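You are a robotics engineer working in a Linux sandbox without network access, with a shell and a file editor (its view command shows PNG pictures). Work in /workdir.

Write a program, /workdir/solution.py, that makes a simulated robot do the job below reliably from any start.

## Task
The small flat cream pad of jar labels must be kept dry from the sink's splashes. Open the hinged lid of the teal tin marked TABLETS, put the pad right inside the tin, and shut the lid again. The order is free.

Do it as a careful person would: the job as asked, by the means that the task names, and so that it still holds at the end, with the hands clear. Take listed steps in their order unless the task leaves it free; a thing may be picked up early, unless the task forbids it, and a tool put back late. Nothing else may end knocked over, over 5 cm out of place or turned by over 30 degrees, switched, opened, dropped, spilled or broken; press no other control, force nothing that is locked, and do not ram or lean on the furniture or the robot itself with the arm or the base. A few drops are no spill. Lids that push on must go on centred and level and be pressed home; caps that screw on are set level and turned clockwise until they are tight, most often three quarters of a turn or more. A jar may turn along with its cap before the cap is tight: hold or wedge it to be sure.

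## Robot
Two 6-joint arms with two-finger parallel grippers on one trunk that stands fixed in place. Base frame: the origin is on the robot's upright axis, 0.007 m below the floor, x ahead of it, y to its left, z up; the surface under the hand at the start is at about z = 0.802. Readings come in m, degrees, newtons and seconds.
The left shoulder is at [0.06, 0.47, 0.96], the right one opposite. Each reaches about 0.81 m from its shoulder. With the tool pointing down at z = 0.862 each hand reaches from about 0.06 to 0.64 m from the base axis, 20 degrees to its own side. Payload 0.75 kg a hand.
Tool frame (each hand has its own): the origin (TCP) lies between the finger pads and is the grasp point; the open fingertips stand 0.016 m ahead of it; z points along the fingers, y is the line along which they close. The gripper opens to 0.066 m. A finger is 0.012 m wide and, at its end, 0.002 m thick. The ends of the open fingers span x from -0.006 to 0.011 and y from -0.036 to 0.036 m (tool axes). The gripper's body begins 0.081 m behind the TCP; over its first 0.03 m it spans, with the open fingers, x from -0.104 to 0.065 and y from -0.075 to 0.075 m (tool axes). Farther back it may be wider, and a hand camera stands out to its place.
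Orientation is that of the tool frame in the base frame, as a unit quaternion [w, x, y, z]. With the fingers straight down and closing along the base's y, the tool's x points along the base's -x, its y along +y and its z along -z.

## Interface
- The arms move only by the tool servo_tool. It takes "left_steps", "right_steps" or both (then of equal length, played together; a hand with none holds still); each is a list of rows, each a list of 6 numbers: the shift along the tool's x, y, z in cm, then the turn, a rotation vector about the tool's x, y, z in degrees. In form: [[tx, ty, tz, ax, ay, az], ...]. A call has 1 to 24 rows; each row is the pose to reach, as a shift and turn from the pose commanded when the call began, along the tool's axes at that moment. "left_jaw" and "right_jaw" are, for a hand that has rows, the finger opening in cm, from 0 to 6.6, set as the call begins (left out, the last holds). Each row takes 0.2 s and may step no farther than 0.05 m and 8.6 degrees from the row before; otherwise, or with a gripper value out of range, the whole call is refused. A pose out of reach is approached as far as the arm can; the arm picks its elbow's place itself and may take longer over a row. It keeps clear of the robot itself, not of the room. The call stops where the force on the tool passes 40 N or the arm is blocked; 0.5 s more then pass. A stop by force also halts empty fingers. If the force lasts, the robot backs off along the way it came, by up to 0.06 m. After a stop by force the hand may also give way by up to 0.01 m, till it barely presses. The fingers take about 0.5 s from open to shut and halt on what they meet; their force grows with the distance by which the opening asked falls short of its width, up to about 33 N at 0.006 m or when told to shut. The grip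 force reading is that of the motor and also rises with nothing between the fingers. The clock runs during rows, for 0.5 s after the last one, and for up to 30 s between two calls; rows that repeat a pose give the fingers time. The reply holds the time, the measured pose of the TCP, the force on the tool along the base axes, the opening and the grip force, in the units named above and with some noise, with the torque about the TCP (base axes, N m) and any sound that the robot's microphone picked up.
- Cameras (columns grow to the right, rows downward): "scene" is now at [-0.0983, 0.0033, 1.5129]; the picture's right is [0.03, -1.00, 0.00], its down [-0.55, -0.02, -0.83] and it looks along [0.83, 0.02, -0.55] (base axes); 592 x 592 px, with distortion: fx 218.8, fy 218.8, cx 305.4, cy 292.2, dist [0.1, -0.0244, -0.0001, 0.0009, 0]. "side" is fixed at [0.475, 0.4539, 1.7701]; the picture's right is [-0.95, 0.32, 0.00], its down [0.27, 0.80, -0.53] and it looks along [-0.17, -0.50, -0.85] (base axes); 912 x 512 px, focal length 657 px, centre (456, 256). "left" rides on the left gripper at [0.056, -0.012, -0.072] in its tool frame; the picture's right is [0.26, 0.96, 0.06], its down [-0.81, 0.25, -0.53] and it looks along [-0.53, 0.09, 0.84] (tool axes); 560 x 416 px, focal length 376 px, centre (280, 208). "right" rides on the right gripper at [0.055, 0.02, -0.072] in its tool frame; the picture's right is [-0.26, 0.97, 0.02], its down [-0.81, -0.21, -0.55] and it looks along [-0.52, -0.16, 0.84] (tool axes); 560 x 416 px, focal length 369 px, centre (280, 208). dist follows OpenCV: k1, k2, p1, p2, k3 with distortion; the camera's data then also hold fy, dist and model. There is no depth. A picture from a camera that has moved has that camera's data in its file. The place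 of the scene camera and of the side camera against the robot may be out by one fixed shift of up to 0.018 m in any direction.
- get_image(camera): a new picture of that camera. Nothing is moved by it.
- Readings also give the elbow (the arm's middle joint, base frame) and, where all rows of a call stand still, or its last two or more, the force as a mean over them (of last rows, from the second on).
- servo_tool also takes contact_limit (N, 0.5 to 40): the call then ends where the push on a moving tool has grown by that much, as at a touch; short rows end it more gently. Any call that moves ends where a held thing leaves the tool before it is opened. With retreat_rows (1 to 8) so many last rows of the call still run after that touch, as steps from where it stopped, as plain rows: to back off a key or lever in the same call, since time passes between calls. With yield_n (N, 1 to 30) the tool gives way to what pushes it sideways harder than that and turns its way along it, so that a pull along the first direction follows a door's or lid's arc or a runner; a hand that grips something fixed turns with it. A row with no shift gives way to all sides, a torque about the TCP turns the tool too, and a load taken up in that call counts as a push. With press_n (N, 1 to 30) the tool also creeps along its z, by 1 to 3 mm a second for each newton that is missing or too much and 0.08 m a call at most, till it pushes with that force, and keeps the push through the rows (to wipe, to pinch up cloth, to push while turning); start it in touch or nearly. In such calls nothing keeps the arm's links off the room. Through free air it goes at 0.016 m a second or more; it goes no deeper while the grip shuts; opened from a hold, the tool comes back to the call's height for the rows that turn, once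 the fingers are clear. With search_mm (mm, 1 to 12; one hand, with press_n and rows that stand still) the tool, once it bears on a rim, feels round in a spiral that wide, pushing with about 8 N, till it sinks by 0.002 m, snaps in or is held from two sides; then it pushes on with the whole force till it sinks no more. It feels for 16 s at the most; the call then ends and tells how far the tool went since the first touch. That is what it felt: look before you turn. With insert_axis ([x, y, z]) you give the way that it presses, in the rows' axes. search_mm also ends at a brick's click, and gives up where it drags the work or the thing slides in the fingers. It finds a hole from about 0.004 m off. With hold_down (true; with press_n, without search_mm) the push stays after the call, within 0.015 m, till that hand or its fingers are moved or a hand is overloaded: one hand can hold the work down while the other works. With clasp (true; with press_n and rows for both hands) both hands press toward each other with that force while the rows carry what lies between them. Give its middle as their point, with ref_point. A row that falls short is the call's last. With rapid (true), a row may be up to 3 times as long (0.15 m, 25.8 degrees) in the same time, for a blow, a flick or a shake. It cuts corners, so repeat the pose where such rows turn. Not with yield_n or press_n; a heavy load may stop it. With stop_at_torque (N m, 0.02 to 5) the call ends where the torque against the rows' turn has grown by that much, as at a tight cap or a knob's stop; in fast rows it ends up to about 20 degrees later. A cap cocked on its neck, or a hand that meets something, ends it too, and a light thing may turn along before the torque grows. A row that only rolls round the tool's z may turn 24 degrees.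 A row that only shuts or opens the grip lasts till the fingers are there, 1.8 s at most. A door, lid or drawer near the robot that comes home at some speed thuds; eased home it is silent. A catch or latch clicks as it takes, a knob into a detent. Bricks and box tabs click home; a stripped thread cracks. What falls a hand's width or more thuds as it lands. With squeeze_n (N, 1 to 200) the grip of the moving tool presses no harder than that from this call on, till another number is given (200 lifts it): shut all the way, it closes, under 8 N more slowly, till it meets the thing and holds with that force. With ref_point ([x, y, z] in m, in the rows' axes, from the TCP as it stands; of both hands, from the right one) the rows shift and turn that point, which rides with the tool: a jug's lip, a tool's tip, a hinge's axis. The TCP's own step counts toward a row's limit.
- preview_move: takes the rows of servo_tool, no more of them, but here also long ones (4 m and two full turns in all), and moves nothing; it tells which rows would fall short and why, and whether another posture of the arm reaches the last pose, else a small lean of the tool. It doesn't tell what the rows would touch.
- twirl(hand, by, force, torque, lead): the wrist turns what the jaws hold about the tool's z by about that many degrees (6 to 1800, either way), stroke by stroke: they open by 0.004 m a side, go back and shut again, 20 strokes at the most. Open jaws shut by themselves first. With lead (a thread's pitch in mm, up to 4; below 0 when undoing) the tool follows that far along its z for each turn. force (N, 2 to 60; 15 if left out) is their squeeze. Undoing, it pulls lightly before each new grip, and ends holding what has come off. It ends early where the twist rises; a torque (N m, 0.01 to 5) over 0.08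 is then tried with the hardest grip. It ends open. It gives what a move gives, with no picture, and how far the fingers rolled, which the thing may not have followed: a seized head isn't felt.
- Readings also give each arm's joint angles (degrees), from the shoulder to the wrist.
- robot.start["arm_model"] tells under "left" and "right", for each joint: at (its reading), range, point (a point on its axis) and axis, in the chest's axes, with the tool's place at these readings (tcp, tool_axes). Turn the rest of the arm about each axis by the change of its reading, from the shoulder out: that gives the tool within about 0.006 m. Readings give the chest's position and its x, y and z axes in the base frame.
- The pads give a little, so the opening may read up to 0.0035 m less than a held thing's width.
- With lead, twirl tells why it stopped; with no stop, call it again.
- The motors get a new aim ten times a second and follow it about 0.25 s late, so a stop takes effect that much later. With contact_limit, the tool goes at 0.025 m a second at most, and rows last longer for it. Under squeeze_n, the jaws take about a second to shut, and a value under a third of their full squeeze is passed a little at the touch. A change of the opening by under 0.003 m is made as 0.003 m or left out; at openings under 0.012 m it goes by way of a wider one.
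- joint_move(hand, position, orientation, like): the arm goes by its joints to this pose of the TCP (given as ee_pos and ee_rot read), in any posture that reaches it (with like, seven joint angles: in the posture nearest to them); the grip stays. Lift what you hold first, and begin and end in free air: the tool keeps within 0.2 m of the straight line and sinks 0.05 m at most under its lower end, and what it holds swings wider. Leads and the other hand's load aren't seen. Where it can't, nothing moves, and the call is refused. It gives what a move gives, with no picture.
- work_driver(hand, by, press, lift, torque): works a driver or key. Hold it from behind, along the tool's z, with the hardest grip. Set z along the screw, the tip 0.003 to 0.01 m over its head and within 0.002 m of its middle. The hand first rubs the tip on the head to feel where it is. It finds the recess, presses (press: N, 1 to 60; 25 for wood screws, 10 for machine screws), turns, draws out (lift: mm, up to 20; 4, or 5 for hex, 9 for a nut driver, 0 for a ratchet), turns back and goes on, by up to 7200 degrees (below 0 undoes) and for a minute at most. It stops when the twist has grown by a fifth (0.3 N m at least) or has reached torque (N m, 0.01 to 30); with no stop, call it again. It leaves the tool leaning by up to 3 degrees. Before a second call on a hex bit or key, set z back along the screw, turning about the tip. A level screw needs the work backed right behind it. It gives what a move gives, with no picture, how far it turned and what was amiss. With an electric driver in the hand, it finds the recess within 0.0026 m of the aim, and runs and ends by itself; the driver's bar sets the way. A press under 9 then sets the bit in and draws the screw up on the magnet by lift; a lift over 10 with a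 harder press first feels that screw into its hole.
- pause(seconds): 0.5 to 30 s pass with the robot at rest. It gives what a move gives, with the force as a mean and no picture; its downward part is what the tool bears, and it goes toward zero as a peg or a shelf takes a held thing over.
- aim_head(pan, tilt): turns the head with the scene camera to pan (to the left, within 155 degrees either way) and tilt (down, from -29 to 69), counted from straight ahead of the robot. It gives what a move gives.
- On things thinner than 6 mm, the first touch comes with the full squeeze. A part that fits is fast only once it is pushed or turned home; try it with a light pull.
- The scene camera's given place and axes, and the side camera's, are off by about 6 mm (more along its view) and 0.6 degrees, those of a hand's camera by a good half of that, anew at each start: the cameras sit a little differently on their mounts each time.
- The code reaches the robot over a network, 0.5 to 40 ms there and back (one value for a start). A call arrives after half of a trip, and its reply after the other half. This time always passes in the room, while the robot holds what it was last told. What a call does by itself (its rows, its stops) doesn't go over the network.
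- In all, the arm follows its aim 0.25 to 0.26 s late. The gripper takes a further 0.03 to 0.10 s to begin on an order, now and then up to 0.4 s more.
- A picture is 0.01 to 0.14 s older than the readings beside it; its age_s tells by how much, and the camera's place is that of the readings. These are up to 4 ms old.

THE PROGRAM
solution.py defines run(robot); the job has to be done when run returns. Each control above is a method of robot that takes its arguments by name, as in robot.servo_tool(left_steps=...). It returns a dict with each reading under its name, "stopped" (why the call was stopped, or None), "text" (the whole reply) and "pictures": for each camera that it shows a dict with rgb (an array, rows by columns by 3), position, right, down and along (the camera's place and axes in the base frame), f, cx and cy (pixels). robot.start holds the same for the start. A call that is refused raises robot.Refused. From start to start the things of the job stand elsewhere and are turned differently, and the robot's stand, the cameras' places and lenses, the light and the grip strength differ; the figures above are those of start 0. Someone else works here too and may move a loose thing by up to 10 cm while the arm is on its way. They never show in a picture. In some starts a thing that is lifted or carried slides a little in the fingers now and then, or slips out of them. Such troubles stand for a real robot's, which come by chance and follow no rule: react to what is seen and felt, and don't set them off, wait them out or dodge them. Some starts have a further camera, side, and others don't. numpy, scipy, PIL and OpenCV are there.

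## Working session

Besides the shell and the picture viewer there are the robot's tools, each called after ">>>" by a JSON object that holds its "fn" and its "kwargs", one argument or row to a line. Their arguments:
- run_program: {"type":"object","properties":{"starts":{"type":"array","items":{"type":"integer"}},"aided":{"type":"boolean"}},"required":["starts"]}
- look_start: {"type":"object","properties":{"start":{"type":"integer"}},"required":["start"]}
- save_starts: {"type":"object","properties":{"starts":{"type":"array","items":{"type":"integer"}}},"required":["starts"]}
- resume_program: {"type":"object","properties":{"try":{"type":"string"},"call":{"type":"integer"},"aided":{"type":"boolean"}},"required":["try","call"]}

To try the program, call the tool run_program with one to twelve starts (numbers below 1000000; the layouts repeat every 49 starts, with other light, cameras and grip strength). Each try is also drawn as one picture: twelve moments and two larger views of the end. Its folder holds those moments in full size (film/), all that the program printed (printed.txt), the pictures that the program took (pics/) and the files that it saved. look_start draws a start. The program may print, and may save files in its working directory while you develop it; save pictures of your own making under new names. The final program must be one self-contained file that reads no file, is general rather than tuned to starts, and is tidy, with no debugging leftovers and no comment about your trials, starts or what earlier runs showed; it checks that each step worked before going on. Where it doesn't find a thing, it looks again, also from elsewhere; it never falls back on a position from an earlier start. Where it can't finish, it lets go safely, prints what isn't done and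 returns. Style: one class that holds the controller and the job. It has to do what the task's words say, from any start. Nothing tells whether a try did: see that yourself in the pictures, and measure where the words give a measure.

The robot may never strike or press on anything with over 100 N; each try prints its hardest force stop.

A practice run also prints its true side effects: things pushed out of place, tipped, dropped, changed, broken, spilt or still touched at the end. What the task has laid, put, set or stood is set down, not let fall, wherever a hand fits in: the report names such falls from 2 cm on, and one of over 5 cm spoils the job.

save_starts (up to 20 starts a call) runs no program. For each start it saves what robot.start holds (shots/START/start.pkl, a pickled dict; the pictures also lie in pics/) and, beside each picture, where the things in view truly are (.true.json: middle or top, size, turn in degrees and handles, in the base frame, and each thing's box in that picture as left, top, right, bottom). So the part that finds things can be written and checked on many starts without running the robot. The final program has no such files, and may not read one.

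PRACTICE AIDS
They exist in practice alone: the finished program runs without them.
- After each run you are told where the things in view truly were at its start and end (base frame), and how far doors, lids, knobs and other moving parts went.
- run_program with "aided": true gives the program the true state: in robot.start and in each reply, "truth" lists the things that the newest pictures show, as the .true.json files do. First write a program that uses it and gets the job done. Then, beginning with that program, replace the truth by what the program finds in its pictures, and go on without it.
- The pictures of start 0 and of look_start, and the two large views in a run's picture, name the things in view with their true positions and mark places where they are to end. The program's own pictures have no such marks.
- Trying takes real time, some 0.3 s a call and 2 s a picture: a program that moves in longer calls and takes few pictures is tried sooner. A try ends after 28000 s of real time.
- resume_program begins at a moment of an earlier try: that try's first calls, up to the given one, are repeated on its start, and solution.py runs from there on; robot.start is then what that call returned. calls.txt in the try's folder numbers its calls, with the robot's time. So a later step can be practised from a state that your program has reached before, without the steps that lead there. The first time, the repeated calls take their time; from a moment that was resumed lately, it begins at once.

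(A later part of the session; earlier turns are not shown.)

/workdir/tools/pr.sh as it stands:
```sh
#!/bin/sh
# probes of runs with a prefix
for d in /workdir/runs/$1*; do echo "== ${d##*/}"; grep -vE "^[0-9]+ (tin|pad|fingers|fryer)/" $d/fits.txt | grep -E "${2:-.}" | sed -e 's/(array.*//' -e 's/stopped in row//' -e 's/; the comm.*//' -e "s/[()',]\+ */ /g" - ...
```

>>> {"fn": "run_program", "kwargs": {
  "starts": [14,9,44],
  "aided": true
}}

```text
start 14: the program crashed; ended at 147 s after 118 calls; force stops 0; side effects: tablet tin was pushed out of place; picture: runs/041_start14/film.png
truly, at the start (base frame, m): tablets tin lid middle [0.477, 0.004, 0.96], turned to -0.0 degrees (shut 0.0, open 100.0); pad of jar labels middle [0.562, 0.2, 0.909], turned 171.0 degrees; tablets tin middle [0.476, 0.005, 0.931], turned 24.0 degrees; right fryer dial middle [0.635, 0.086, 1.153], turned to 0.0 degrees (shut 0.0, open 240.0); left fryer dial middle [0.641, 0.261, 1.153], turned to 0.0 degrees (shut 0.0, open 240.0); washing-up bowl middle [0.519, -0.666, 0.87], turned -92.0 degrees
truly, at the end (base frame, m): tablets tin lid middle [0.431, -0.031, 0.962], turned to 2.6 degrees (shut 0.0, open 100.0); pad of jar labels middle [0.562, 0.2, 0.909], turned 171.0 degrees; tablets tin middle [0.431, -0.03, 0.931], turned -2.0 degrees; dishwasher tablet middle [0.383, -0.052, 0.917], turned 93.0 degrees; dishwasher tablet middle [0.43, -0.056, 0.917], turned 93.0 degrees; dishwasher tablet middle [0.383, -0.003, 0.917], turned 87.0 degrees; dishwasher tablet middle [0.431, -0.006, 0.917], turned 94.0 degrees; right fryer dial middle [0.635, 0.086, 1.153], turned to 0.0 degrees (shut 0.0, open 240.0); right fryer drawer middle [0.677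, 0.085, 0.983], slid to 0.0 (shut 0.0, open 0.2); left fryer dial middle [0.641, 0.261, 1.153], turned to 0.0 degrees (shut 0.0, open 240.0)
truly, parts that move: tablets tin lid turns from 0 (shut) to 100 (open) degrees: -0 at the start, -0 to 9.1 on the way, 2.6 at the end; right fryer dial turns from 0 (shut) to 240 (open) degrees: 0 at the start, 0 to 0 on the way, 0 at the end; left fryer dial turns from 0 (shut) to 240 (open) degrees: 0 at the start, 0 to 0 on the way, 0 at the end; right fryer drawer slides from 0 (shut) to 200 (open) mm: 0 at the start, 0 to 0 on the way, 0 at the end; left fryer drawer slides from 0 (shut) to 200 (open) mm: 0 at the start, 0 to 0 on the way, 0 at the end
Traceback (most recent call last):
  File "solution.py", line 1486, in run
    try: LabelsIntoTin(rec).work()
         ~~~~~~~~~~~~~~~~~~~~~~~^^
  File "solution.py", line 1490, in work
    job.prepare(); job.survey(); job.unlatch(); job.back_off()
                                 ~~~~~~~~~~~^^
  File "solution.py", line 1378, in unlatch
    self.repeat(lambda: self.release_catch(22, 14), lambda: self.x[LID] > LID_AJAR, "the catch holds", 1)
    ~~~~~~~~~~~^^^^^^^^^^^^^^^^^^^^^^^^^^^^^^^^^^^^^^^^^^^^^^^^^^^^^^^^^^^^^^^^^^^^^^^^^^^^^^^^^^^^^^^^^^
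  File "solution.py", line 1396, in repeat
    step()
    ~~~~^^
  File "solution.py", line 1378, in <lambda>
    self.repeat(lambda: self.release_catch(22, 14), lambda: self.x[LID] > LID_AJAR, "the catch holds", 1)
                        ~~~~~~~~~~~~~~~~~~^^^^^^^^
  File "solution.py", line 1085, in release_catch
    self.inspect(hand, "tin")
    ~~~~~~~~~~~~^^^^^^^^^^^^^
  File "solution.py", line 766, in inspect
    raise Trouble(f"the {thing} isn't where it was seen")
<run_path>.Trouble: the tin isn't where it was seen

start 9: the program ran to its end; ended at 296 s after 199 calls; force stops 0; side effects: none; picture: runs/041_start9/film.png
truly, at the start (base frame, m): tablets tin lid middle [0.473, -0.034, 0.963], turned to -0.0 degrees (shut 0.0, open 100.0); pad of jar labels middle [0.453, 0.09, 0.913], turned -21.0 degrees; tablets tin middle [0.473, -0.035, 0.935], turned -170.0 degrees; left fryer dial middle [0.578, 0.233, 1.157], turned to 0.0 degrees (shut 0.0, open 240.0); left fryer drawer middle [0.62, 0.236, 0.987], slid to 0.0 (shut 0.0, open 0.2)
truly, at the end (base frame, m): tablets tin lid middle [0.471, -0.026, 0.967], turned to 3.2 degrees (shut 0.0, open 100.0); pad of jar labels middle [0.468, 0.104, 0.913], turned -27.0 degrees; tablets tin middle [0.471, -0.027, 0.935], turned -172.0 degrees; left fryer dial middle [0.578, 0.233, 1.157], turned to 0.0 degrees (shut 0.0, open 240.0)
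truly, parts that move: tablets tin lid turns from 0 (shut) to 100 (open) degrees: -0 at the start, -0 to 10.7 on the way, 3.2 at the end; left fryer dial turns from 0 (shut) to 240 (open) degrees: 0 at the start, 0 to 0 on the way, 0 at the end; left fryer drawer slides from 0 (shut) to 200 (open) mm: 0 at the start, 0 to 0 on the way, 0 at the end; right fryer dial turns from 0 (shut) to 240 (open) degrees: 0 at the start, 0 to 0 on the way, 0 at the end; right fryer drawer slides from 0 (shut) to 200 (open) mm: 0 at the start, 0 to 0 on the way, 0 at the end

start 44: the program ran to its end; ended at 71 s after 56 calls; force stops 0; side effects: none; picture: runs/041_start44/film.png
truly, at the start (base frame, m): tablets tin lid middle [0.465, -0.005, 0.959], turned to -0.0 degrees (shut 0.0, open 100.0); pad of jar labels middle [0.415, 0.16, 0.908], turned -62.0 degrees; tablets tin middle [0.466, -0.004, 0.93], turned -25.0 degrees; right fryer dial middle [0.651, 0.088, 1.153], turned to 0.0 degrees (shut 0.0, open 240.0)
truly, at the end (base frame, m): tablets tin lid middle [0.464, -0.006, 0.962], turned to 2.6 degrees (shut 0.0, open 100.0); pad of jar labels middle [0.415, 0.16, 0.908], turned -62.0 degrees; tablets tin middle [0.464, -0.005, 0.93], turned -25.0 degrees; left fryer dial middle [0.654, 0.263, 1.153], turned to 0.0 degrees (shut 0.0, open 240.0)
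truly, parts that move: tablets tin lid turns from 0 (shut) to 100 (open) degrees: -0 at the start, -0 to 11.1 on the way, 2.6 at the end; right fryer dial turns from 0 (shut) to 240 (open) degrees: 0 at the start, 0 to 0 on the way, 0 at the end; left fryer dial turns from 0 (shut) to 240 (open) degrees: 0 at the start, 0 to 0 on the way, 0 at the end; right fryer drawer slides from 0 (shut) to 200 (open) mm: 0 at the start, 0 to 0 on the way, 0 at the end; left fryer drawer slides from 0 (shut) to 200 (open) mm: 0 at the start, 0 to 0 on the way, 0 at the end
```

```bash
cd /workdir && tools/pr.sh 041
```

```text
== 041_start14
10 release the catch right [-132 -5] 
27 hold 0.4 l 2 1 -0 F -9 -4 5 w 15.6 | tin [0.476 0.004 0.931] 24.0 0 lid -0.0
29 hold 0.7 l 1 1 -1 F -9 -3 12 w 16.0 | tin [0.476 0.004 0.931] 24.0 0 lid -0.0
31 hold 1 l 2 1 -2 F -10 -1 22 w 16.8 | tin [0.476 0.004 0.931] 24.0 0 lid -0.0
33 hold 1 l 2 1 -2 F -13 -2 22 w 16.8 | tin [0.476 0.004 0.931] 24.0 0 lid -0.0
40 lift 0.012 r 2 -0 -3 F 0 3 -16 w 66.0 l 1 0 -1 F -12 -1 22 w 16.8 | tin [0.476 0.004 0.931] 24.0 0 lid 0.0
42 lift 0.02 r 1 -1 -1 F 0 4 -17 w 66.0 l 1 0 -1 F -13 -3 23 w 16.8 | tin [0.476 0.003 0.932] 24.0 1 lid 0.1
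44 lift 0.028 r 1 -1 0 F -2 4 -21 w 66.0 l 1 0 -1 F -12 -2 23 w 16.8 | tin [0.477 0.003 0.932] 24.0 1 lid 0.1
46 lift 0.036 r 1 -0 2 F -1 9 -24 w 66.0 l 1 0 -1 F -13 -2 23 w 16.8 | tin [0.477 0.003 0.933] 24.0 2 lid 0.1
55 move the tin left [12 10] 
67 pinched l -0 -1 1 F -13 -5 1 w 31.2 | tin [0.477 0.002 0.931] 24.0 0 lid 0.0
70 dragged l -1 4 -1 F -24 -9 -3 w 30.8 | tin [0.44 -0.018 0.931] 2.0 0 lid 0.0
75 release the catch right [-134 -3] 
93 hold 0.4 l 1 1 0 F -5 2 2 w 14.4 | tin [0.44 -0.019 0.931] 2.0 0 lid -0.0
95 hold 0.7 l 6 -2 0 F -9 2 5 w 14.0 | tin [0.437 -0.024 0.931] 3.0 0 lid -0.0
97 hold 1 l 12 -8 -0 F -11 3 10 w 14.4 | tin [0.431 -0.03 0.931] -2.0 0 lid -0.0
99 hold 1 l 12 -8 0 F -12 6 12 w 14.4 | tin [0.431 -0.03 0.931] -2.0 0 lid -0.0
104 lift 0.012 r 1 0 -0 F 2 -2 -15 w 66.0 l 0 -2 0 F -13 5 12 w 14.4 | tin [0.431 -0.03 0.931] -2.0 0 lid 0.1
106 lift 0.02 r 2 0 0 F -0 -1 -19 w 66.0 l 0 -2 0 F -13 4 12 w 14.4 | tin [0.431 -0.03 0.931] -2.0 0 lid 0.1
108 lift 0.028 r 1 -0 20 F 1 -2 -12 w 66.0 l -0 -1 2 F -21 -0 11 w 13.6 | tin [0.431 -0.03 0.931] -2.0 0 lid 9.1
112 STOP 4 left hand : the held thing left the tool
119 calls 219 s cpu 12
== 041_start44
8 release the catch right [-89 -3] 
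26 hold 0.4 l 1 1 0 F -3 11 8 w 15.4 | tin [0.465 -0.005 0.93] -25.0 0 lid -0.0
28 hold 0.7 l 0 1 0 F -5 9 18 w 15.7 | tin [0.465 -0.005 0.93] -25.0 0 lid -0.0
30 hold 1 l 0 1 0 F -6 12 26 w 16.0 | tin [0.465 -0.005 0.93] -25.0 0 lid -0.0
32 hold 1 l 0 0 -0 F -7 7 23 w 16.6 | tin [0.465 -0.005 0.93] -25.0 0 lid -0.0
38 lift 0.012 r 1 -0 1 F -2 1 -14 w 65.9 l -1 1 -0 F -7 5 25 w 17.0 | tin [0.465 -0.005 0.93] -25.0 0 lid 0.0
40 lift 0.02 r 1 -0 2 F -6 4 -18 w 65.9 l -1 0 -0 F -7 4 25 w 17.0 | tin [0.465 -0.005 0.93] -25.0 0 lid 0.1
42 lift 0.028 r 1 -0 2 F -7 3 -22 w 65.9 l -1 0 -0 F -8 3 24 w 17.0 | tin [0.465 -0.005 0.93] -25.0 0 lid 0.3
44 lift 0.036 r 1 -0 26 F -2 0 -14 w 65.9 l -2 0 2 F -10 -0 27 w 16.6 | tin [0.465 -0.005 0.93] -25.0 0 lid 11.1
57 calls 103 s cpu 4
== 041_start9
10 release the catch left [-1 -74] 
28 hold 0.4 r 1 -1 0 F -3 0 7 w 14.9 | tin [0.473 -0.035 0.935] -170.0 0 lid -0.0
30 hold 0.7 r 1 -1 0 F -4 -5 17 w 15.1 | tin [0.473 -0.035 0.935] -170.0 0 lid -0.0
32 hold 1 r 0 -1 -0 F -9 4 19 w 16.3 | tin [0.473 -0.035 0.935] -170.0 0 lid -0.0
34 hold 1 r 0 -0 -1 F -6 -7 24 w 16.3 | tin [0.473 -0.035 0.935] -170.0 0 lid -0.0
40 lift 0.012 l 0 1 0 F -2 -2 -13 w 66.0 r 0 -0 -1 F -7 -5 26 w 16.3 | tin [0.473 -0.035 0.935] -170.0 0 lid 0.0
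42 lift 0.02 l 1 2 1 F -4 -3 -19 w 66.0 r 0 -0 -1 F -6 -6 25 w 16.3 | tin [0.472 -0.035 0.935] -170.0 0 lid 0.1
44 lift 0.028 l 1 2 1 F -7 -8 -21 w 66.0 r 1 -0 -1 F -10 1 23 w 16.3 | tin [0.472 -0.034 0.935] -169.0 0 lid 0.1
46 lift 0.036 l 1 1 1 F -4 -6 -26 w 66.0 r 1 -0 -1 F -10 2 25 w 16.3 | tin [0.472 -0.034 0.935] -169.0 1 lid 0.1
55 move the tin left [1 -2] 
67 pinched l -1 0 2 F 10 6 0 w 31.2 | tin [0.47 -0.031 0.935] -169.0 0 lid -0.0
71 dragged l -0 -1 2 F 21 -0 -1 w 31.2 | tin [0.395 -0.016 0.935] -95.0 0 lid -0.0
76 move the tin right [-3 14] 
86 pinched r 0 -0 -2 F 0 -3 6 w 31.7 | tin [0.395 -0.016 0.935] -95.0 0 lid 0.0
90 dragged r 1 -2 -5 F -15 -14 -0 w 31.7 | tin [0.402 -0.053 0.935] 1.0 0 lid 0.0
95 release the catch right [-134 -4] 
113 hold 0.4 l 2 1 1 F -11 -2 1 w 15.8 | tin [0.401 -0.056 0.935] 1.0 0 lid -0.0
115 hold 0.7 l 11 -10 1 F -4 0 6 w 15.6 | tin [0.397 -0.064 0.935] 5.0 0 lid -0.0
117 hold 1 l 20 -21 0 F -17 -2 7 w 16.6 | tin [0.391 -0.072 0.935] 8.0 0 lid -0.0
119 hold 1 l 21 -22 0 F -19 2 10 w 17.0 | tin [0.391 -0.073 0.935] 7.0 0 lid -0.0
126 lift 0.012 r 1 -1 0 F -1 -2 -16 w 66.0 l -1 -4 0 F -15 4 8 w 16.8 | tin [0.391 -0.074 0.935] 6.0 0 lid 0.1
128 lift 0.02 r 1 -1 2 F -1 -3 -21 w 66.0 l -1 -4 0 F -17 4 10 w 16.8 | tin [0.391 -0.075 0.935] 6.0 1 lid 0.2
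129 STOP 3 left hand : the held thing left the tool
130 lift 0.028 r 0 -0 23 F 1 -1 -0 w 65.8 l 0 -4 3 F 4 -1 4 w 15.4 | tin [0.391 -0.077 0.935] 4.0 0 lid 10.7
140 move the tin right [-2 4] 
151 pinched r -1 -0 -1 F 6 -10 1 w 31.7 | tin [0.392 -0.077 0.935] 4.0 0 lid 7.1
155 dragged r -1 -0 -1 F 19 -7 -0 w 31.9 | tin [0.405 0.001 0.935] -74.0 0 lid 3.4
160 move the tin left [7 -2] 
171 pinched l -1 1 -3 F 1 -19 -0 w 31.7 | tin [0.405 0.001 0.935] -74.0 0 lid 2.4
175 dragged l 3 1 -0 F 11 -12 -1 w 31.4 | tin [0.446 -0.027 0.935] -169.0 0 lid 2.5
180 move the tin left [12 11] 
190 pinched l -2 0 0 F 6 6 0 w 31.2 | tin [0.447 -0.028 0.935] -169.0 0 lid 2.9
192 dragged l -2 4 -1 F 12 14 -1 w 31.2 | tin [0.471 -0.027 0.935] -172.0 0 lid 3.2
200 calls 460 s cpu 20
```

```bash
cd /workdir && grep -E "tin/" runs/041_start14/fits.txt | tail -6; ls runs/041_start14/*.jpg | tail -3; python3 - <<'E'
import cv2,glob,numpy as np
fs=sorted(glob.glob('/workdir/runs/041_start14/fit*.jpg'))[-2:]
cv2.imwrite('/workdir/v/a.png',np.hstack([cv2.imread(f) for f in fs]))
E
```

```text
81 tin/right [0.28, 0.23, 0.56] at 0.439 -0.009 92 z0 0.904 lid -0.6 rel [-263.   98.   -0.]
83 tin/right [0.58, 0.58, 0.58] at 0.438 -0.011 -87 z0 0.905 lid -0.0 rel [-1.  0.  1.]
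84 tin/left [0.72, 0.73, 0.73] at 0.437 -0.009 -87 z0 0.906 lid -0.0 rel [1. 1. 2.]
100 tin/right [0.63, 0.63, 0.63] at 0.428 -0.023 -91 z0 0.906 lid 0.0 rel [-1.  7.  1.]
118 tin/right [0.45, 0.49, 0.45] at 0.428 -0.023 -91 z0 0.906 lid 2.6 rel [ 0. -0. -1.]
118 tin/right [0.44, 0.24, 0.47] at 0.433 -0.014 90 z0 0.906 lid -2.6 rel [-278.  109.   -2.]
runs/041_start14/fit_084_tin_left.jpg
runs/041_start14/fit_100_tin_right.jpg
runs/041_start14/fit_118_tin_right.jpg
```

View /workdir/v/a.png

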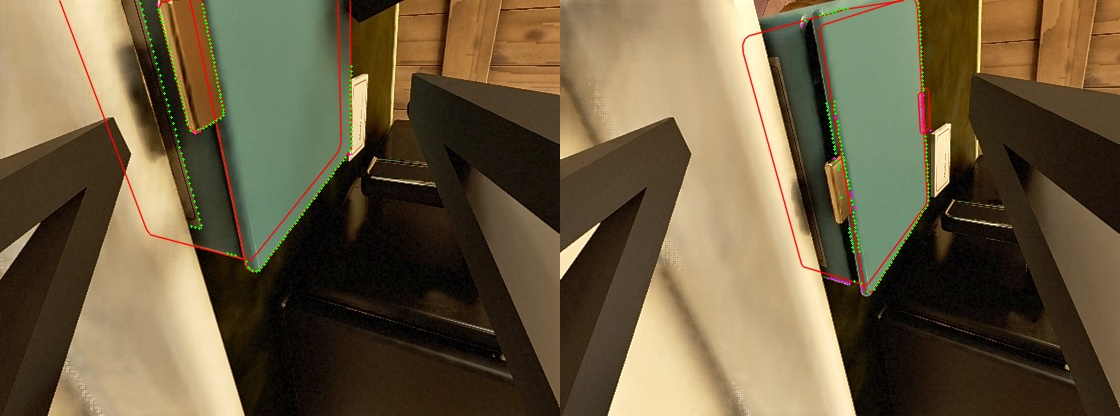

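```bash
cd /workdir && ls && wc -l src/*.py tools/dev.py && cat mk.sh off.sh && cat src/a_head.py
```

```text
__pycache__
e.py
mk.sh
off.sh
pics
runs
shots
solution.py
src
start0
tools
v
  289 src/a_head.py
  153 src/b_arm.py
  324 src/c_vision.py
  142 src/d_plan.py
  285 src/e_lid.py
  135 src/f_pad.py
   96 src/g_job.py
   64 tools/dev.py
 1488 total
#!/bin/sh
cd /workdir && cat src/[a-z]_*.py tools/dev.py $1 > solution.py && python3 -m py_compile solution.py
#!/bin/sh
cd /workdir && cat src/[a-z]_*.py tools/dev.py tools/expbase.py tools/offbase.py $1 > /tmp/t_$$.py && shift && OMP_NUM_THREADS=1 OPENBLAS_NUM_THREADS=1 python3 /tmp/t_$$.py "$@"
"""Open the TABLETS tin, lay the pad of jar labels in it and shut the lid.

Lengths are in metres and angles in radians. Frames are 4 x 4 matrices in the
base frame; the helpers work on whole arrays of them.
"""
from contextlib import suppress

import cv2
import numpy as np
from scipy.spatial.transform import Rotation

DEG = np.pi / 180
HANDS = ("left", "right")
SIDE = {"left": 1, "right": -1}
OTHER = {"left": "right", "right": "left"}
UP = np.array([0.0, 0.0, 1.0])

UPPER_ARM, FOREARM, HAND_LENGTH, ARM_CRANK = 0.30594, 0.3, 0.1998, 11.31 * DEG
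JOINT_LOW = np.array([-100, -60, 36, -168, 15, -168]) * DEG
JOINT_HIGH = np.array([100, 78, 160, 168, 122, 168]) * DEG
JOINT_DRIFT = np.array([0.6, 0.7, 0.8, 1.2, 1.2, 1.5]) * DEG
JOINT_STIFFNESS = np.array([185, 230, 380, 42, 150, 15])
JAW_OPEN, JAW_LOOSE, JAW_TAB, FINGERTIP, SQUEEZE = 0.066, 0.062, 0.048, 0.016, 12

TIN_DEPTH, TIN_WIDTH, TIN_HEIGHT, TIN_WALL = 0.110, 0.150, 0.050, 0.003
HINGE = (-0.057, 0.0, 0.051)
LID_EDGE, TAB_END, TAB_WIDTH, LID_THICKNESS = 0.113, 0.126, 0.030, 0.005
TAB_OVERHANG = HINGE[0] + TAB_END - TIN_DEPTH / 2
LID_AJAR, LID_OPEN = 2.5 * DEG, 98 * DEG
TABLETS_TOP = 0.019
PAD_SIZE = np.array([0.080, 0.055, 0.006])
GRASP_RANGE = np.array([1, 1.0, 0.028])
LAYING_RANGE = np.array([0.02, 0.04, np.pi, 0.42, 0.5, 1])
# The bounds of the counter, the sink, the tap, the fryer and its handles, from between its dials.
ROOM = [((-0.6, -2, -1), (1, 1, 0)),
        ((-0.36, -2, 0), (0.3, -0.255, 0.03)),
        ((-0.04, -0.86, 0), (0.3, -0.47, 0.5)),
        ((-0.022, -0.185, 0), (0.28, 0.185, 0.305)),
        ((-0.087, -0.101, 0.04), (0, -0.074, 0.14)),
        ((-0.087, 0.074, 0.04), (0, 0.101, 0.14))]
# Where the tin has room to turn, and where it stands before the sink's rim.
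TURNING_SPOT, RIM_SPOT = (-0.19, -0.15), (-0.19, -0.197)
TRUNK = (-0.4, -0.3, 0), (0.05, 0.3, 1.7)

# Places in the vector of estimates: joint offsets, camera mounts, the counter's
# height, the tin (x, y, yaw), its lid's angle, the pad and the fryer (x, y, yaw).
OFFSETS = {"left": slice(0, 6), "right": slice(6, 12)}
MOUNT = {"left": slice(12, 18), "right": slice(18, 24), "scene": slice(24, 30)}
COUNTER, LID = 30, 31
PLACE = {"tin": slice(32, 35), "pad": slice(35, 38), "fryer": slice(38, 41)}
UNKNOWNS = 41


def columns(array):
    """An array split along its last axis."""
    return np.moveaxis(array, -1, 0)


def turn(axis, angle):
    """Frames turned about the x, y or z axis (0, 1, 2)."""
    angle = np.asarray(angle, float)
    i, j = (axis + 1) % 3, (axis + 2) % 3
    frame = np.tile(np.eye(4), angle.shape + (1, 1))
    frame[..., i, i] = frame[..., j, j] = np.cos(angle)
    frame[..., j, i], frame[..., i, j] = np.sin(angle), -np.sin(angle)
    return frame


def shift(x=0.0, y=0.0, z=0.0):
    """Frames shifted by x, y and z."""
    offset = np.stack(np.broadcast_arrays(x, y, z), -1)
    frame = np.tile(np.eye(4), offset.shape[:-1] + (1, 1))
    frame[..., :3, 3] = offset
    return frame


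def carry(frame, points):
    """Points given in a frame, in that frame's parent."""
    return points @ np.swapaxes(frame[..., :3, :3], -1, -2) + frame[..., None, :3, 3]


def distance(a, b):
    """The shift and the angle between frames."""
    trace = (a[..., :3, :3] * b[..., :3, :3]).sum((-1, -2))
    return (np.linalg.norm(a[..., :3, 3] - b[..., :3, 3], axis=-1),
            np.arccos(np.clip((trace - 1) / 2, -1, 1)))


def placing(frame):
    """The x, y and yaw of a frame."""
    return *frame[:2, 3], np.arctan2(frame[1, 0], frame[0, 0])


def pointing(heading, tilt, roll=0.0):
    """A tool that points down, tilted towards a heading and rolled about itself."""
    return turn(2, heading) @ turn(1, np.pi - tilt) @ turn(2, roll)


def shoulder(hand):
    return np.array([0.06, 0.47 * SIDE[hand], 0.96])


def forearm(hand, q):
    """The frame at the wrist, with z along the forearm."""
    return (shift(*shoulder(hand)) @ turn(2, q[..., 0]) @ turn(1, q[..., 1])
            @ shift(z=UPPER_ARM) @ turn(1, q[..., 2]) @ shift(z=FOREARM))


def forward(hand, q):
    """The tool's frame at these joint angles."""
    return (forearm(hand, q) @ turn(2, q[..., 3]) @ turn(1, q[..., 4])
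            @ turn(2, q[..., 5]) @ shift(z=HAND_LENGTH))


def inverse(hand, tool):
    """The joint angles for a tool frame; out of reach, the elbow comes out straight."""
    x, y, z = columns(tool[..., :3, 3] - tool[..., :3, 2] * HAND_LENGTH - shoulder(hand))
    cosine = (x * x + y * y + z * z - UPPER_ARM ** 2 - FOREARM ** 2) / (2 * UPPER_ARM * FOREARM)
    elbow = np.arccos(np.clip(cosine, -1, 1))
    lean = (np.arctan2(np.hypot(x, y), z)
            - np.arctan2(FOREARM * np.sin(elbow), UPPER_ARM + FOREARM * np.cos(elbow)))
    waist = np.arctan2(y, x)
    m = turn(1, -lean - elbow) @ turn(2, -waist) @ tool
    return np.stack([waist, lean, elbow, np.arctan2(m[..., 1, 2], m[..., 0, 2]),
                     np.arccos(np.clip(m[..., 2, 2], -1, 1)),
                     np.arctan2(m[..., 2, 1], -m[..., 2, 0])], -1)


def home(hand):
    """Joint angles that keep an arm clear of the counter and out of the head's view of it."""
    return inverse(hand, shift(0.25, 0.45 * SIDE[hand], 1.16) @ pointing(0, 0))


def deflection(q, point, force):
    """How far the joints' aim must lead them for a point of the tool to exert a force."""
    places = carry(forward("left", q + 1e-5 * np.eye(7, 6)), point[None])[:, 0]
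    return (places[:6] - places[6]) @ force / 1e-5 / JOINT_STIFFNESS


def subdivide(path, step, angle):
    """A joint path of one or both arms with rows added, so that the tools' steps keep within the limits."""
    rows = [path[0]]
    for a, b in zip(path, path[1:]):
        fine = forward("left", np.linspace(a, b, 13))
        moved, turned = distance(fine[:-1], fine[1:])
        count = 12 * max(moved.max() / step, turned.max() / angle, np.abs(b - a).max() / 18 / angle)
        rows.extend(np.linspace(a, b, int(count) + 2)[1:])
    return np.array(rows)


def slab(x0, x1, y, levels, radius=0.0):
    """The corners of a rounded block; levels are pairs of a height and an inset."""
    angle = np.linspace(0, np.pi / 2, 4 if radius > 0.003 else 2)
    return np.array([[cx + sx * (radius - inset) * np.cos(a),
                      sy * (y - radius + (radius - inset) * np.sin(a)), z]
                     for z, inset in levels for cx, sx in ((x0 + radius, -1), (x1 - radius, 1))
                     for sy in (-1, 1) for a in (angle if radius else [0])])


BODY_CORNERS = slab(-TIN_DEPTH / 2, TIN_DEPTH / 2, TIN_WIDTH / 2,
                    [(0, 0.002), (0.002, 0), (TIN_HEIGHT, 0)], 0.007)
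LID_CORNERS = slab(0.001, LID_EDGE, TIN_WIDTH / 2 + 0.001,
                   [(-0.0005, 0.0015), (0.001, 0), (0.0038, 0), (0.0053, 0.0015)], 0.002)
TAB_CORNERS = slab(LID_EDGE - 0.001, TAB_END, TAB_WIDTH / 2,
                   [(0.001, 0.001), (0.002, 0), (0.0035, 0), (0.0045, 0.001)], 0.0015)
LABEL_CORNERS = slab(TIN_DEPTH / 2, TIN_DEPTH / 2 + 0.0007, 0.060, [(0.008, 0), (0.034, 0)])
ROD_CORNERS = slab(-0.002, 0.0015, 0.045, [(-0.0015, 0.001), (-0.0005, 0), (0.001, 0), (0.002, 0.001)], 0.001)
COUNTER_CORNERS = slab(-0.274, 0.33, 0.228, [(-0.03, 0), (0, 0)]) - [0, 0.034, 0]
FRYER_CORNERS = np.vstack([slab(-0.021, 0.28, 0.185, [(0, 0), (0.2, 0)], 0.015),
                           slab(0.019, 0.28, 0.185, [(0.292, 0), (0.305, 0.012)], 0.015)])
PAD_CORNERS = slab(-PAD_SIZE[0] / 2, PAD_SIZE[0] / 2, PAD_SIZE[1] / 2, [(0, 0), (PAD_SIZE[2], 0)])
# A finger's cross-sections at its tip, in its middle and at its root; y counts from its pad.
FINGER = np.array([[[-1.6, 0.4, 16], [-1.5, 1.0, 16], [8.4, 2.0, 16], [8.4, 0.5, 16]],
                   [[-14.5, 3.9, -20], [-12, 17, -20], [15.5, 17.8, -20], [18.5, 2.7, -20]],
                   [[-31, 6, -66], [-28, 29, -66], [28, 29, -66], [31, 6, -66]]]) / 1000
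FINGER_PAD = np.linspace(*np.linspace(FINGER[:2, 0], FINGER[:2, 3], 5, axis=1), 48).reshape(-1, 3)


def fingers(jaw, sections=3):
    """The corners of both fingers in the tool's frame."""
    corners = FINGER[:sections].reshape(-1, 3) + [0, jaw / 2, 0]
    return [corners, corners * [1, -1, 1]]


def lowest(points, axis=2):
    """The point that lies least far along an axis."""
    return np.take_along_axis(points, points[..., axis].argmin(-1)[..., None, None], -2)[..., 0, :]


def mirrored(points, side):
    """A finger's points on the tool's positive or negative side."""
    return points * np.stack(np.broadcast_arrays(1, side, 1), -1)[..., None, :]


def standing(tool):
    """Tools shifted so that the fingertips' lowest corners lie either side of the origin."""
    return shift(*columns(-lowest(carry(tool, FINGER[0] * [1, 0, 1])))) @ tool


def grid(xs, ys, zs, radius):
    """Balls (x, y, z, radius) on a grid given in millimetres."""
    return np.array([[x, y, z, radius] for x in xs for y in ys for z in zs]) / 1000


def finger_balls():
    """Points all over one finger, closer together towards its tip."""
    heights = np.array([16, 13, 10, 6, 2, -3, -9, -16, -24, -33, -43, -54, -66]) / 1000
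    corners = np.array([[[np.interp(z, FINGER[::-1, 0, 2], FINGER[::-1, corner, axis])
                          for axis in range(3)] for corner in range(4)] for z in heights])
    middles = (corners + np.roll(corners, 1, 1))[:, 1::2] / 2
    points = np.concatenate([corners, middles], 1).reshape(-1, 3)
    return np.c_[points, 0.06 * (0.006 - points[:, 2]).clip(0)]


FINGER_BALLS = finger_balls()
HAND_BALLS = np.vstack([
    grid((-17, 5, 27), (-67, -45, -22, 0, 22, 45, 67), (-89, -112), 15),
    grid((-96, -76, -56, -38), (-14, 14), (-94, -114, -134), 15),
    grid((-60, -30), (0,), (-150,), 26),
    grid((54,), (-14, 20), (-78, -96), 21),
    grid((0,), (0,), (-135, -165, -200), 44)])
FOREARM_BALLS = grid((0,), (0,), range(-40, -301, -40), 42)
PAD_BALLS = grid((-36, -18, 18, 36), (-23, 0, 23), (3,), 6)


def arm_balls(hand, q, jaw, pad=None):
    """The centres and radii of balls that cover the fingers, the hand, a held pad and the forearm."""
    finger = FINGER_BALLS + [0, jaw / 2, 0, 0]
    balls = np.vstack([finger, finger * [1, -1, 1, 1], HAND_BALLS])
    if pad is not None:
        balls = np.vstack([balls, np.c_[carry(pad, PAD_BALLS[:, :3]), PAD_BALLS[:, 3]]])
    return (np.concatenate([carry(forward(hand, q), balls[:, :3]),
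                            carry(forearm(hand, q), FOREARM_BALLS[:, :3])], -2),
            np.r_[balls[:, 3], FOREARM_BALLS[:, 3]])


def block(frame, low, high):
    """A box with these bounds in a frame, as its own frame and half its size."""
    low, high = np.array(low), np.array(high)
    return frame @ shift(*(low + high) / 2), (high - low) / 2


def box_corners(box):
    return carry(box[0], slab(-1, 1, 1, [(-1, 0), (1, 0)]) * box[1])


def gap(points, box):
    """The distance of points from a box, negative inside it."""
    into, half = np.float32(np.linalg.inv(box[0]))[..., :3, :], np.float32(box[1])
    local = into[..., :3] @ np.swapaxes(np.float32(points), -1, -2) + into[..., 3:]
    outside = np.abs(local) - half[:, None]
    return np.sqrt((np.maximum(outside, 0) ** 2).sum(-2)) + np.minimum(outside.max(-2), 0)


def clearance(balls, boxes):
    """The least distance between balls and boxes."""
    centres, radii = map(np.float32, balls)
    return np.min([(gap(centres, box) - radii).min(-1) for box in boxes], 0)


def apart(balls, others):
    """The least distance between two sets of balls, from every other one of them."""
    (a, radii), (b, other_radii) = ((np.float32(c[..., ::2, :]), r[::2]) for c, r in (balls, others))
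    squares = (a ** 2).sum(-1)[..., None] + (b ** 2).sum(-1) - 2 * a @ b.T
    return ((np.sqrt(squares.clip(0)) - np.float32(other_radii)).min(-1) - radii).min(-1)


def under_lid(points):
    """How far points in the lid's frame lie within the outline of the lid and its tab."""
    x, y = points[..., 0], np.abs(points[..., 1])
    return np.maximum(np.minimum(LID_EDGE - x, TIN_WIDTH / 2 - y), np.minimum(TAB_END - x, TAB_WIDTH / 2 - y))


def ease(q):
    """How far joint angles are within their limits."""
    return np.minimum(q - JOINT_LOW, JOINT_HIGH - q).min(-1)


def sample(image, pixels):
    """An image's values at fractional pixels; NaN outside it."""
    grid = pixels.reshape(len(pixels), -1, 2).astype(np.float32)
    values = cv2.remap(image, grid, None, cv2.INTER_LINEAR, borderValue=(np.nan,) * 4)
    return values.reshape(pixels.shape[:-1] + image.shape[2:])


class Trouble(Exception):
    """A step didn't work."""
```

```bash
cd /workdir && cat src/b_arm.py
```

```text
class LabelsIntoTin:
    """The arms' controller, the estimate of the scene and the job."""

    def __init__(self, robot):
        self.robot = robot
        self.reading = robot.start
        self.random = np.random.default_rng(0)
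        self.seen = set()
        self.stiff = self.pad_inside = self.shut = False
        self.dbg = {}  # DEV
        self.held = {}
        self.pushing = {}

        self.x = np.zeros(UNKNOWNS)
        spread = np.full(UNKNOWNS, 0.01)
        for hand in HANDS:
            spread[OFFSETS[hand]] = np.array([1.2, 1.2, 1.5, 2, 2, 3.5]) * DEG
            spread[MOUNT[hand]] = [0.004] * 3 + [0.35 * DEG] * 3
        spread[MOUNT["scene"]] = [0.008] * 3 + [0.6 * DEG] * 3
        self.x[COUNTER] = 0.91
        self.P = np.diag(spread ** 2)

        self.bracket = {hand: np.linalg.inv(self.read_tool(hand))
                        @ self.camera_frame(robot.start["pictures"][hand]) for hand in HANDS}
        self.lead = {hand: np.zeros(6) for hand in HANDS}
        self.friction = {hand: np.ones(6) for hand in HANDS}
        self.friction_doubt = {hand: np.tile(np.diag([DEG ** 2, 0.1]), (6, 1, 1)) for hand in HANDS}
        self.command = {hand: self.read_joints(hand) - self.dead_band(self.read_joints(hand))[0]
                        for hand in HANDS}

    # ---------------------------------------------------------------- arms

    def read_tool(self, hand):
        """The tool's frame as the motors read it."""
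        angles = np.delete(self.reading[f"{hand}_joint angles"], 2) * DEG
        angles[[0, 3, 5]] *= -SIDE[hand]
        tool = forward(hand, angles + [0, ARM_CRANK, -ARM_CRANK, 0, 0, 0])
        tool[:3, 3] = self.reading[f"{hand}_ee_pos"]
        return tool

    def read_joints(self, hand):
        return inverse(hand, self.read_tool(hand))

    def joints(self, hand):
        """Where the joints truly are, as far as the cameras have shown."""
        return self.read_joints(hand) + self.x[OFFSETS[hand]]

    def tool(self, hand):
        return forward(hand, self.joints(hand))

    def jaw(self, hand):
        return self.reading[f"{hand}_gripper_width"]

    @staticmethod
    def dead_band(q):
        """How far each joint sags off its command, and half the play that friction leaves it."""
        reach = UPPER_ARM * np.sin(q[1]) + FOREARM * np.sin(q[1] + q[2])
        return (np.array([0, 4.8 * (reach - 0.22), 0, 0, 0, 0]) * DEG,
                np.array([0.15, 0.2 + 2.1 * reach, 0.45, 0.3, 0.12, 0.12]) * DEG)

    def learn_friction(self, hand, travel):
        """Correct each joint's believed command and friction by where a free move ended."""
        q = self.read_joints(hand)
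        sag, play = self.dead_band(q)
        lag = play * self.lead[hand]
        surprise = q - (self.command[hand] + sag - self.friction[hand] * lag)
        change = np.zeros((6, 2))
        for j, doubt in enumerate(self.friction_doubt[hand]):
            doubt[0, 0] += DEG ** 2 * (0.002 + min(travel, 0.5))
            slope = np.array([1, -lag[j]])
            noise = 0.07 * DEG + 2 * play[j] * (abs(self.lead[hand][j]) < 1)
            gain = doubt @ slope / (slope @ doubt @ slope + noise ** 2)
            change[j] = gain * surprise[j]
            doubt -= np.outer(gain, slope @ doubt)
        self.command[hand] = self.command[hand] + change[:, 0]
        self.friction[hand] = np.clip(self.friction[hand] + change[:, 1], 0.3, 2)

    def lose_command(self, hand):
        """After the robot has changed its command by itself, take the measured pose for it."""
        self.command[hand] = self.read_joints(hand)
        self.lead[hand] = np.zeros(6)
        self.friction_doubt[hand][:, 0, 0] += (3 * DEG) ** 2
        self.pushing.pop(hand, None)

    def aim(self, hand):
        """Where a move begins: at the arm's pose or, while it pushes, at its last goal."""
        return self.pushing.get(hand, self.read_joints(hand)) + self.x[OFFSETS[hand]]

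    def commands(self, hand, path, moving):
        """The commands that make up for the joints' sag, and for their friction if they are to move."""
        path = path - self.x[OFFSETS[hand]]
        commands = [self.command[hand]]
        for before, q in zip(path, path[1:]):
            self.lead[hand] = moving * np.clip(self.lead[hand] + (q - before) / (0.04 * DEG), -1, 1)
            sag, play = self.dead_band(q)
            commands.append(q - sag + self.friction[hand] * play * self.lead[hand])
        return commands

    def drive(self, goals, step=0.035, free=True, steady=None, **options):
        """Move each hand named in goals through its true joint angles. False if the move was stopped."""
        starts = {hand: self.tool(hand) for hand in goals}
        path = subdivide(np.stack([[self.aim(hand), *goals[hand]] for hand in goals], 1),
                         step, min(6 * DEG, 250 * DEG * step))
        commands = np.stack([self.commands(hand, path[:, i], hand != steady) for i, hand in enumerate(goals)], 1)
        done = self.send(list(goals), subdivide(commands, 0.048, 8.3 * DEG)[1:], **options)

        for hand, start in starts.items():
            moved, turned = distance(start, self.tool(hand))
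            travel = moved + 0.2 * turned
            self.loosen(OFFSETS[hand], JOINT_DRIFT * np.sqrt(min(travel + 0.01, 0.5)))
            self.pushing.pop(hand, None)
            if done and free:
                self.learn_friction(hand, travel)
            elif done:
                self.pushing[hand] = goals[hand][-1] - self.x[OFFSETS[hand]]
        return done

    def send(self, hands, commands, jaws=None, **options):
        """Play joint commands (rows by hands) through servo_tool."""
        options.update({f"{hand}_jaw": round(100 * jaw, 2) for hand, jaw in (jaws or {}).items()})
        for first in range(0, len(commands), 24):
            for hand, chunk in zip(hands, np.swapaxes(commands[first:first + 24], 0, 1)):
                steps = np.linalg.inv(forward(hand, self.command[hand])) @ forward(hand, chunk)
                turns = Rotation.from_matrix(steps[:, :3, :3]).as_rotvec(degrees=True)
                options[f"{hand}_steps"] = np.c_[100 * steps[:, :3, 3], turns].tolist()
                self.command[hand] = chunk[-1]
            self.reading = self.robot.servo_tool(**options)
            if self.reading["stopped"]:
                for hand in hands:
                    self.lose_command(hand)
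                return False
        return True

    def grip(self, hand, jaw, rows=3, **options):
        """Set the fingers' opening with the arm at rest."""
        self.send([hand], np.tile(self.command[hand], (rows, 1, 1)), {hand: jaw}, **options)

    def line(self, hand, goal, step=0.01, **options):
        """Move the tool straight to a frame."""
        start = forward(hand, self.aim(hand))
        count = int(distance(start, goal)[0] / 0.02) + 1
        tools = forward(hand, np.linspace(self.aim(hand), inverse(hand, goal), count + 1)[1:])
        tools[:, :3, 3] = np.linspace(start[:3, 3], goal[:3, 3], count + 1)[1:]
        return self.drive({hand: inverse(hand, tools)}, step, **options)

    def settle(self, hand, goal, tolerance=0.001):
        """Correct the tool's pose until it is on the goal; gives the distance left."""
        for _ in range(4):
            moved, turned = distance(self.tool(hand), goal)
            if moved < tolerance and turned < 10 * tolerance or not self.line(hand, goal):
                break
        return distance(self.tool(hand), goal)[0]
```

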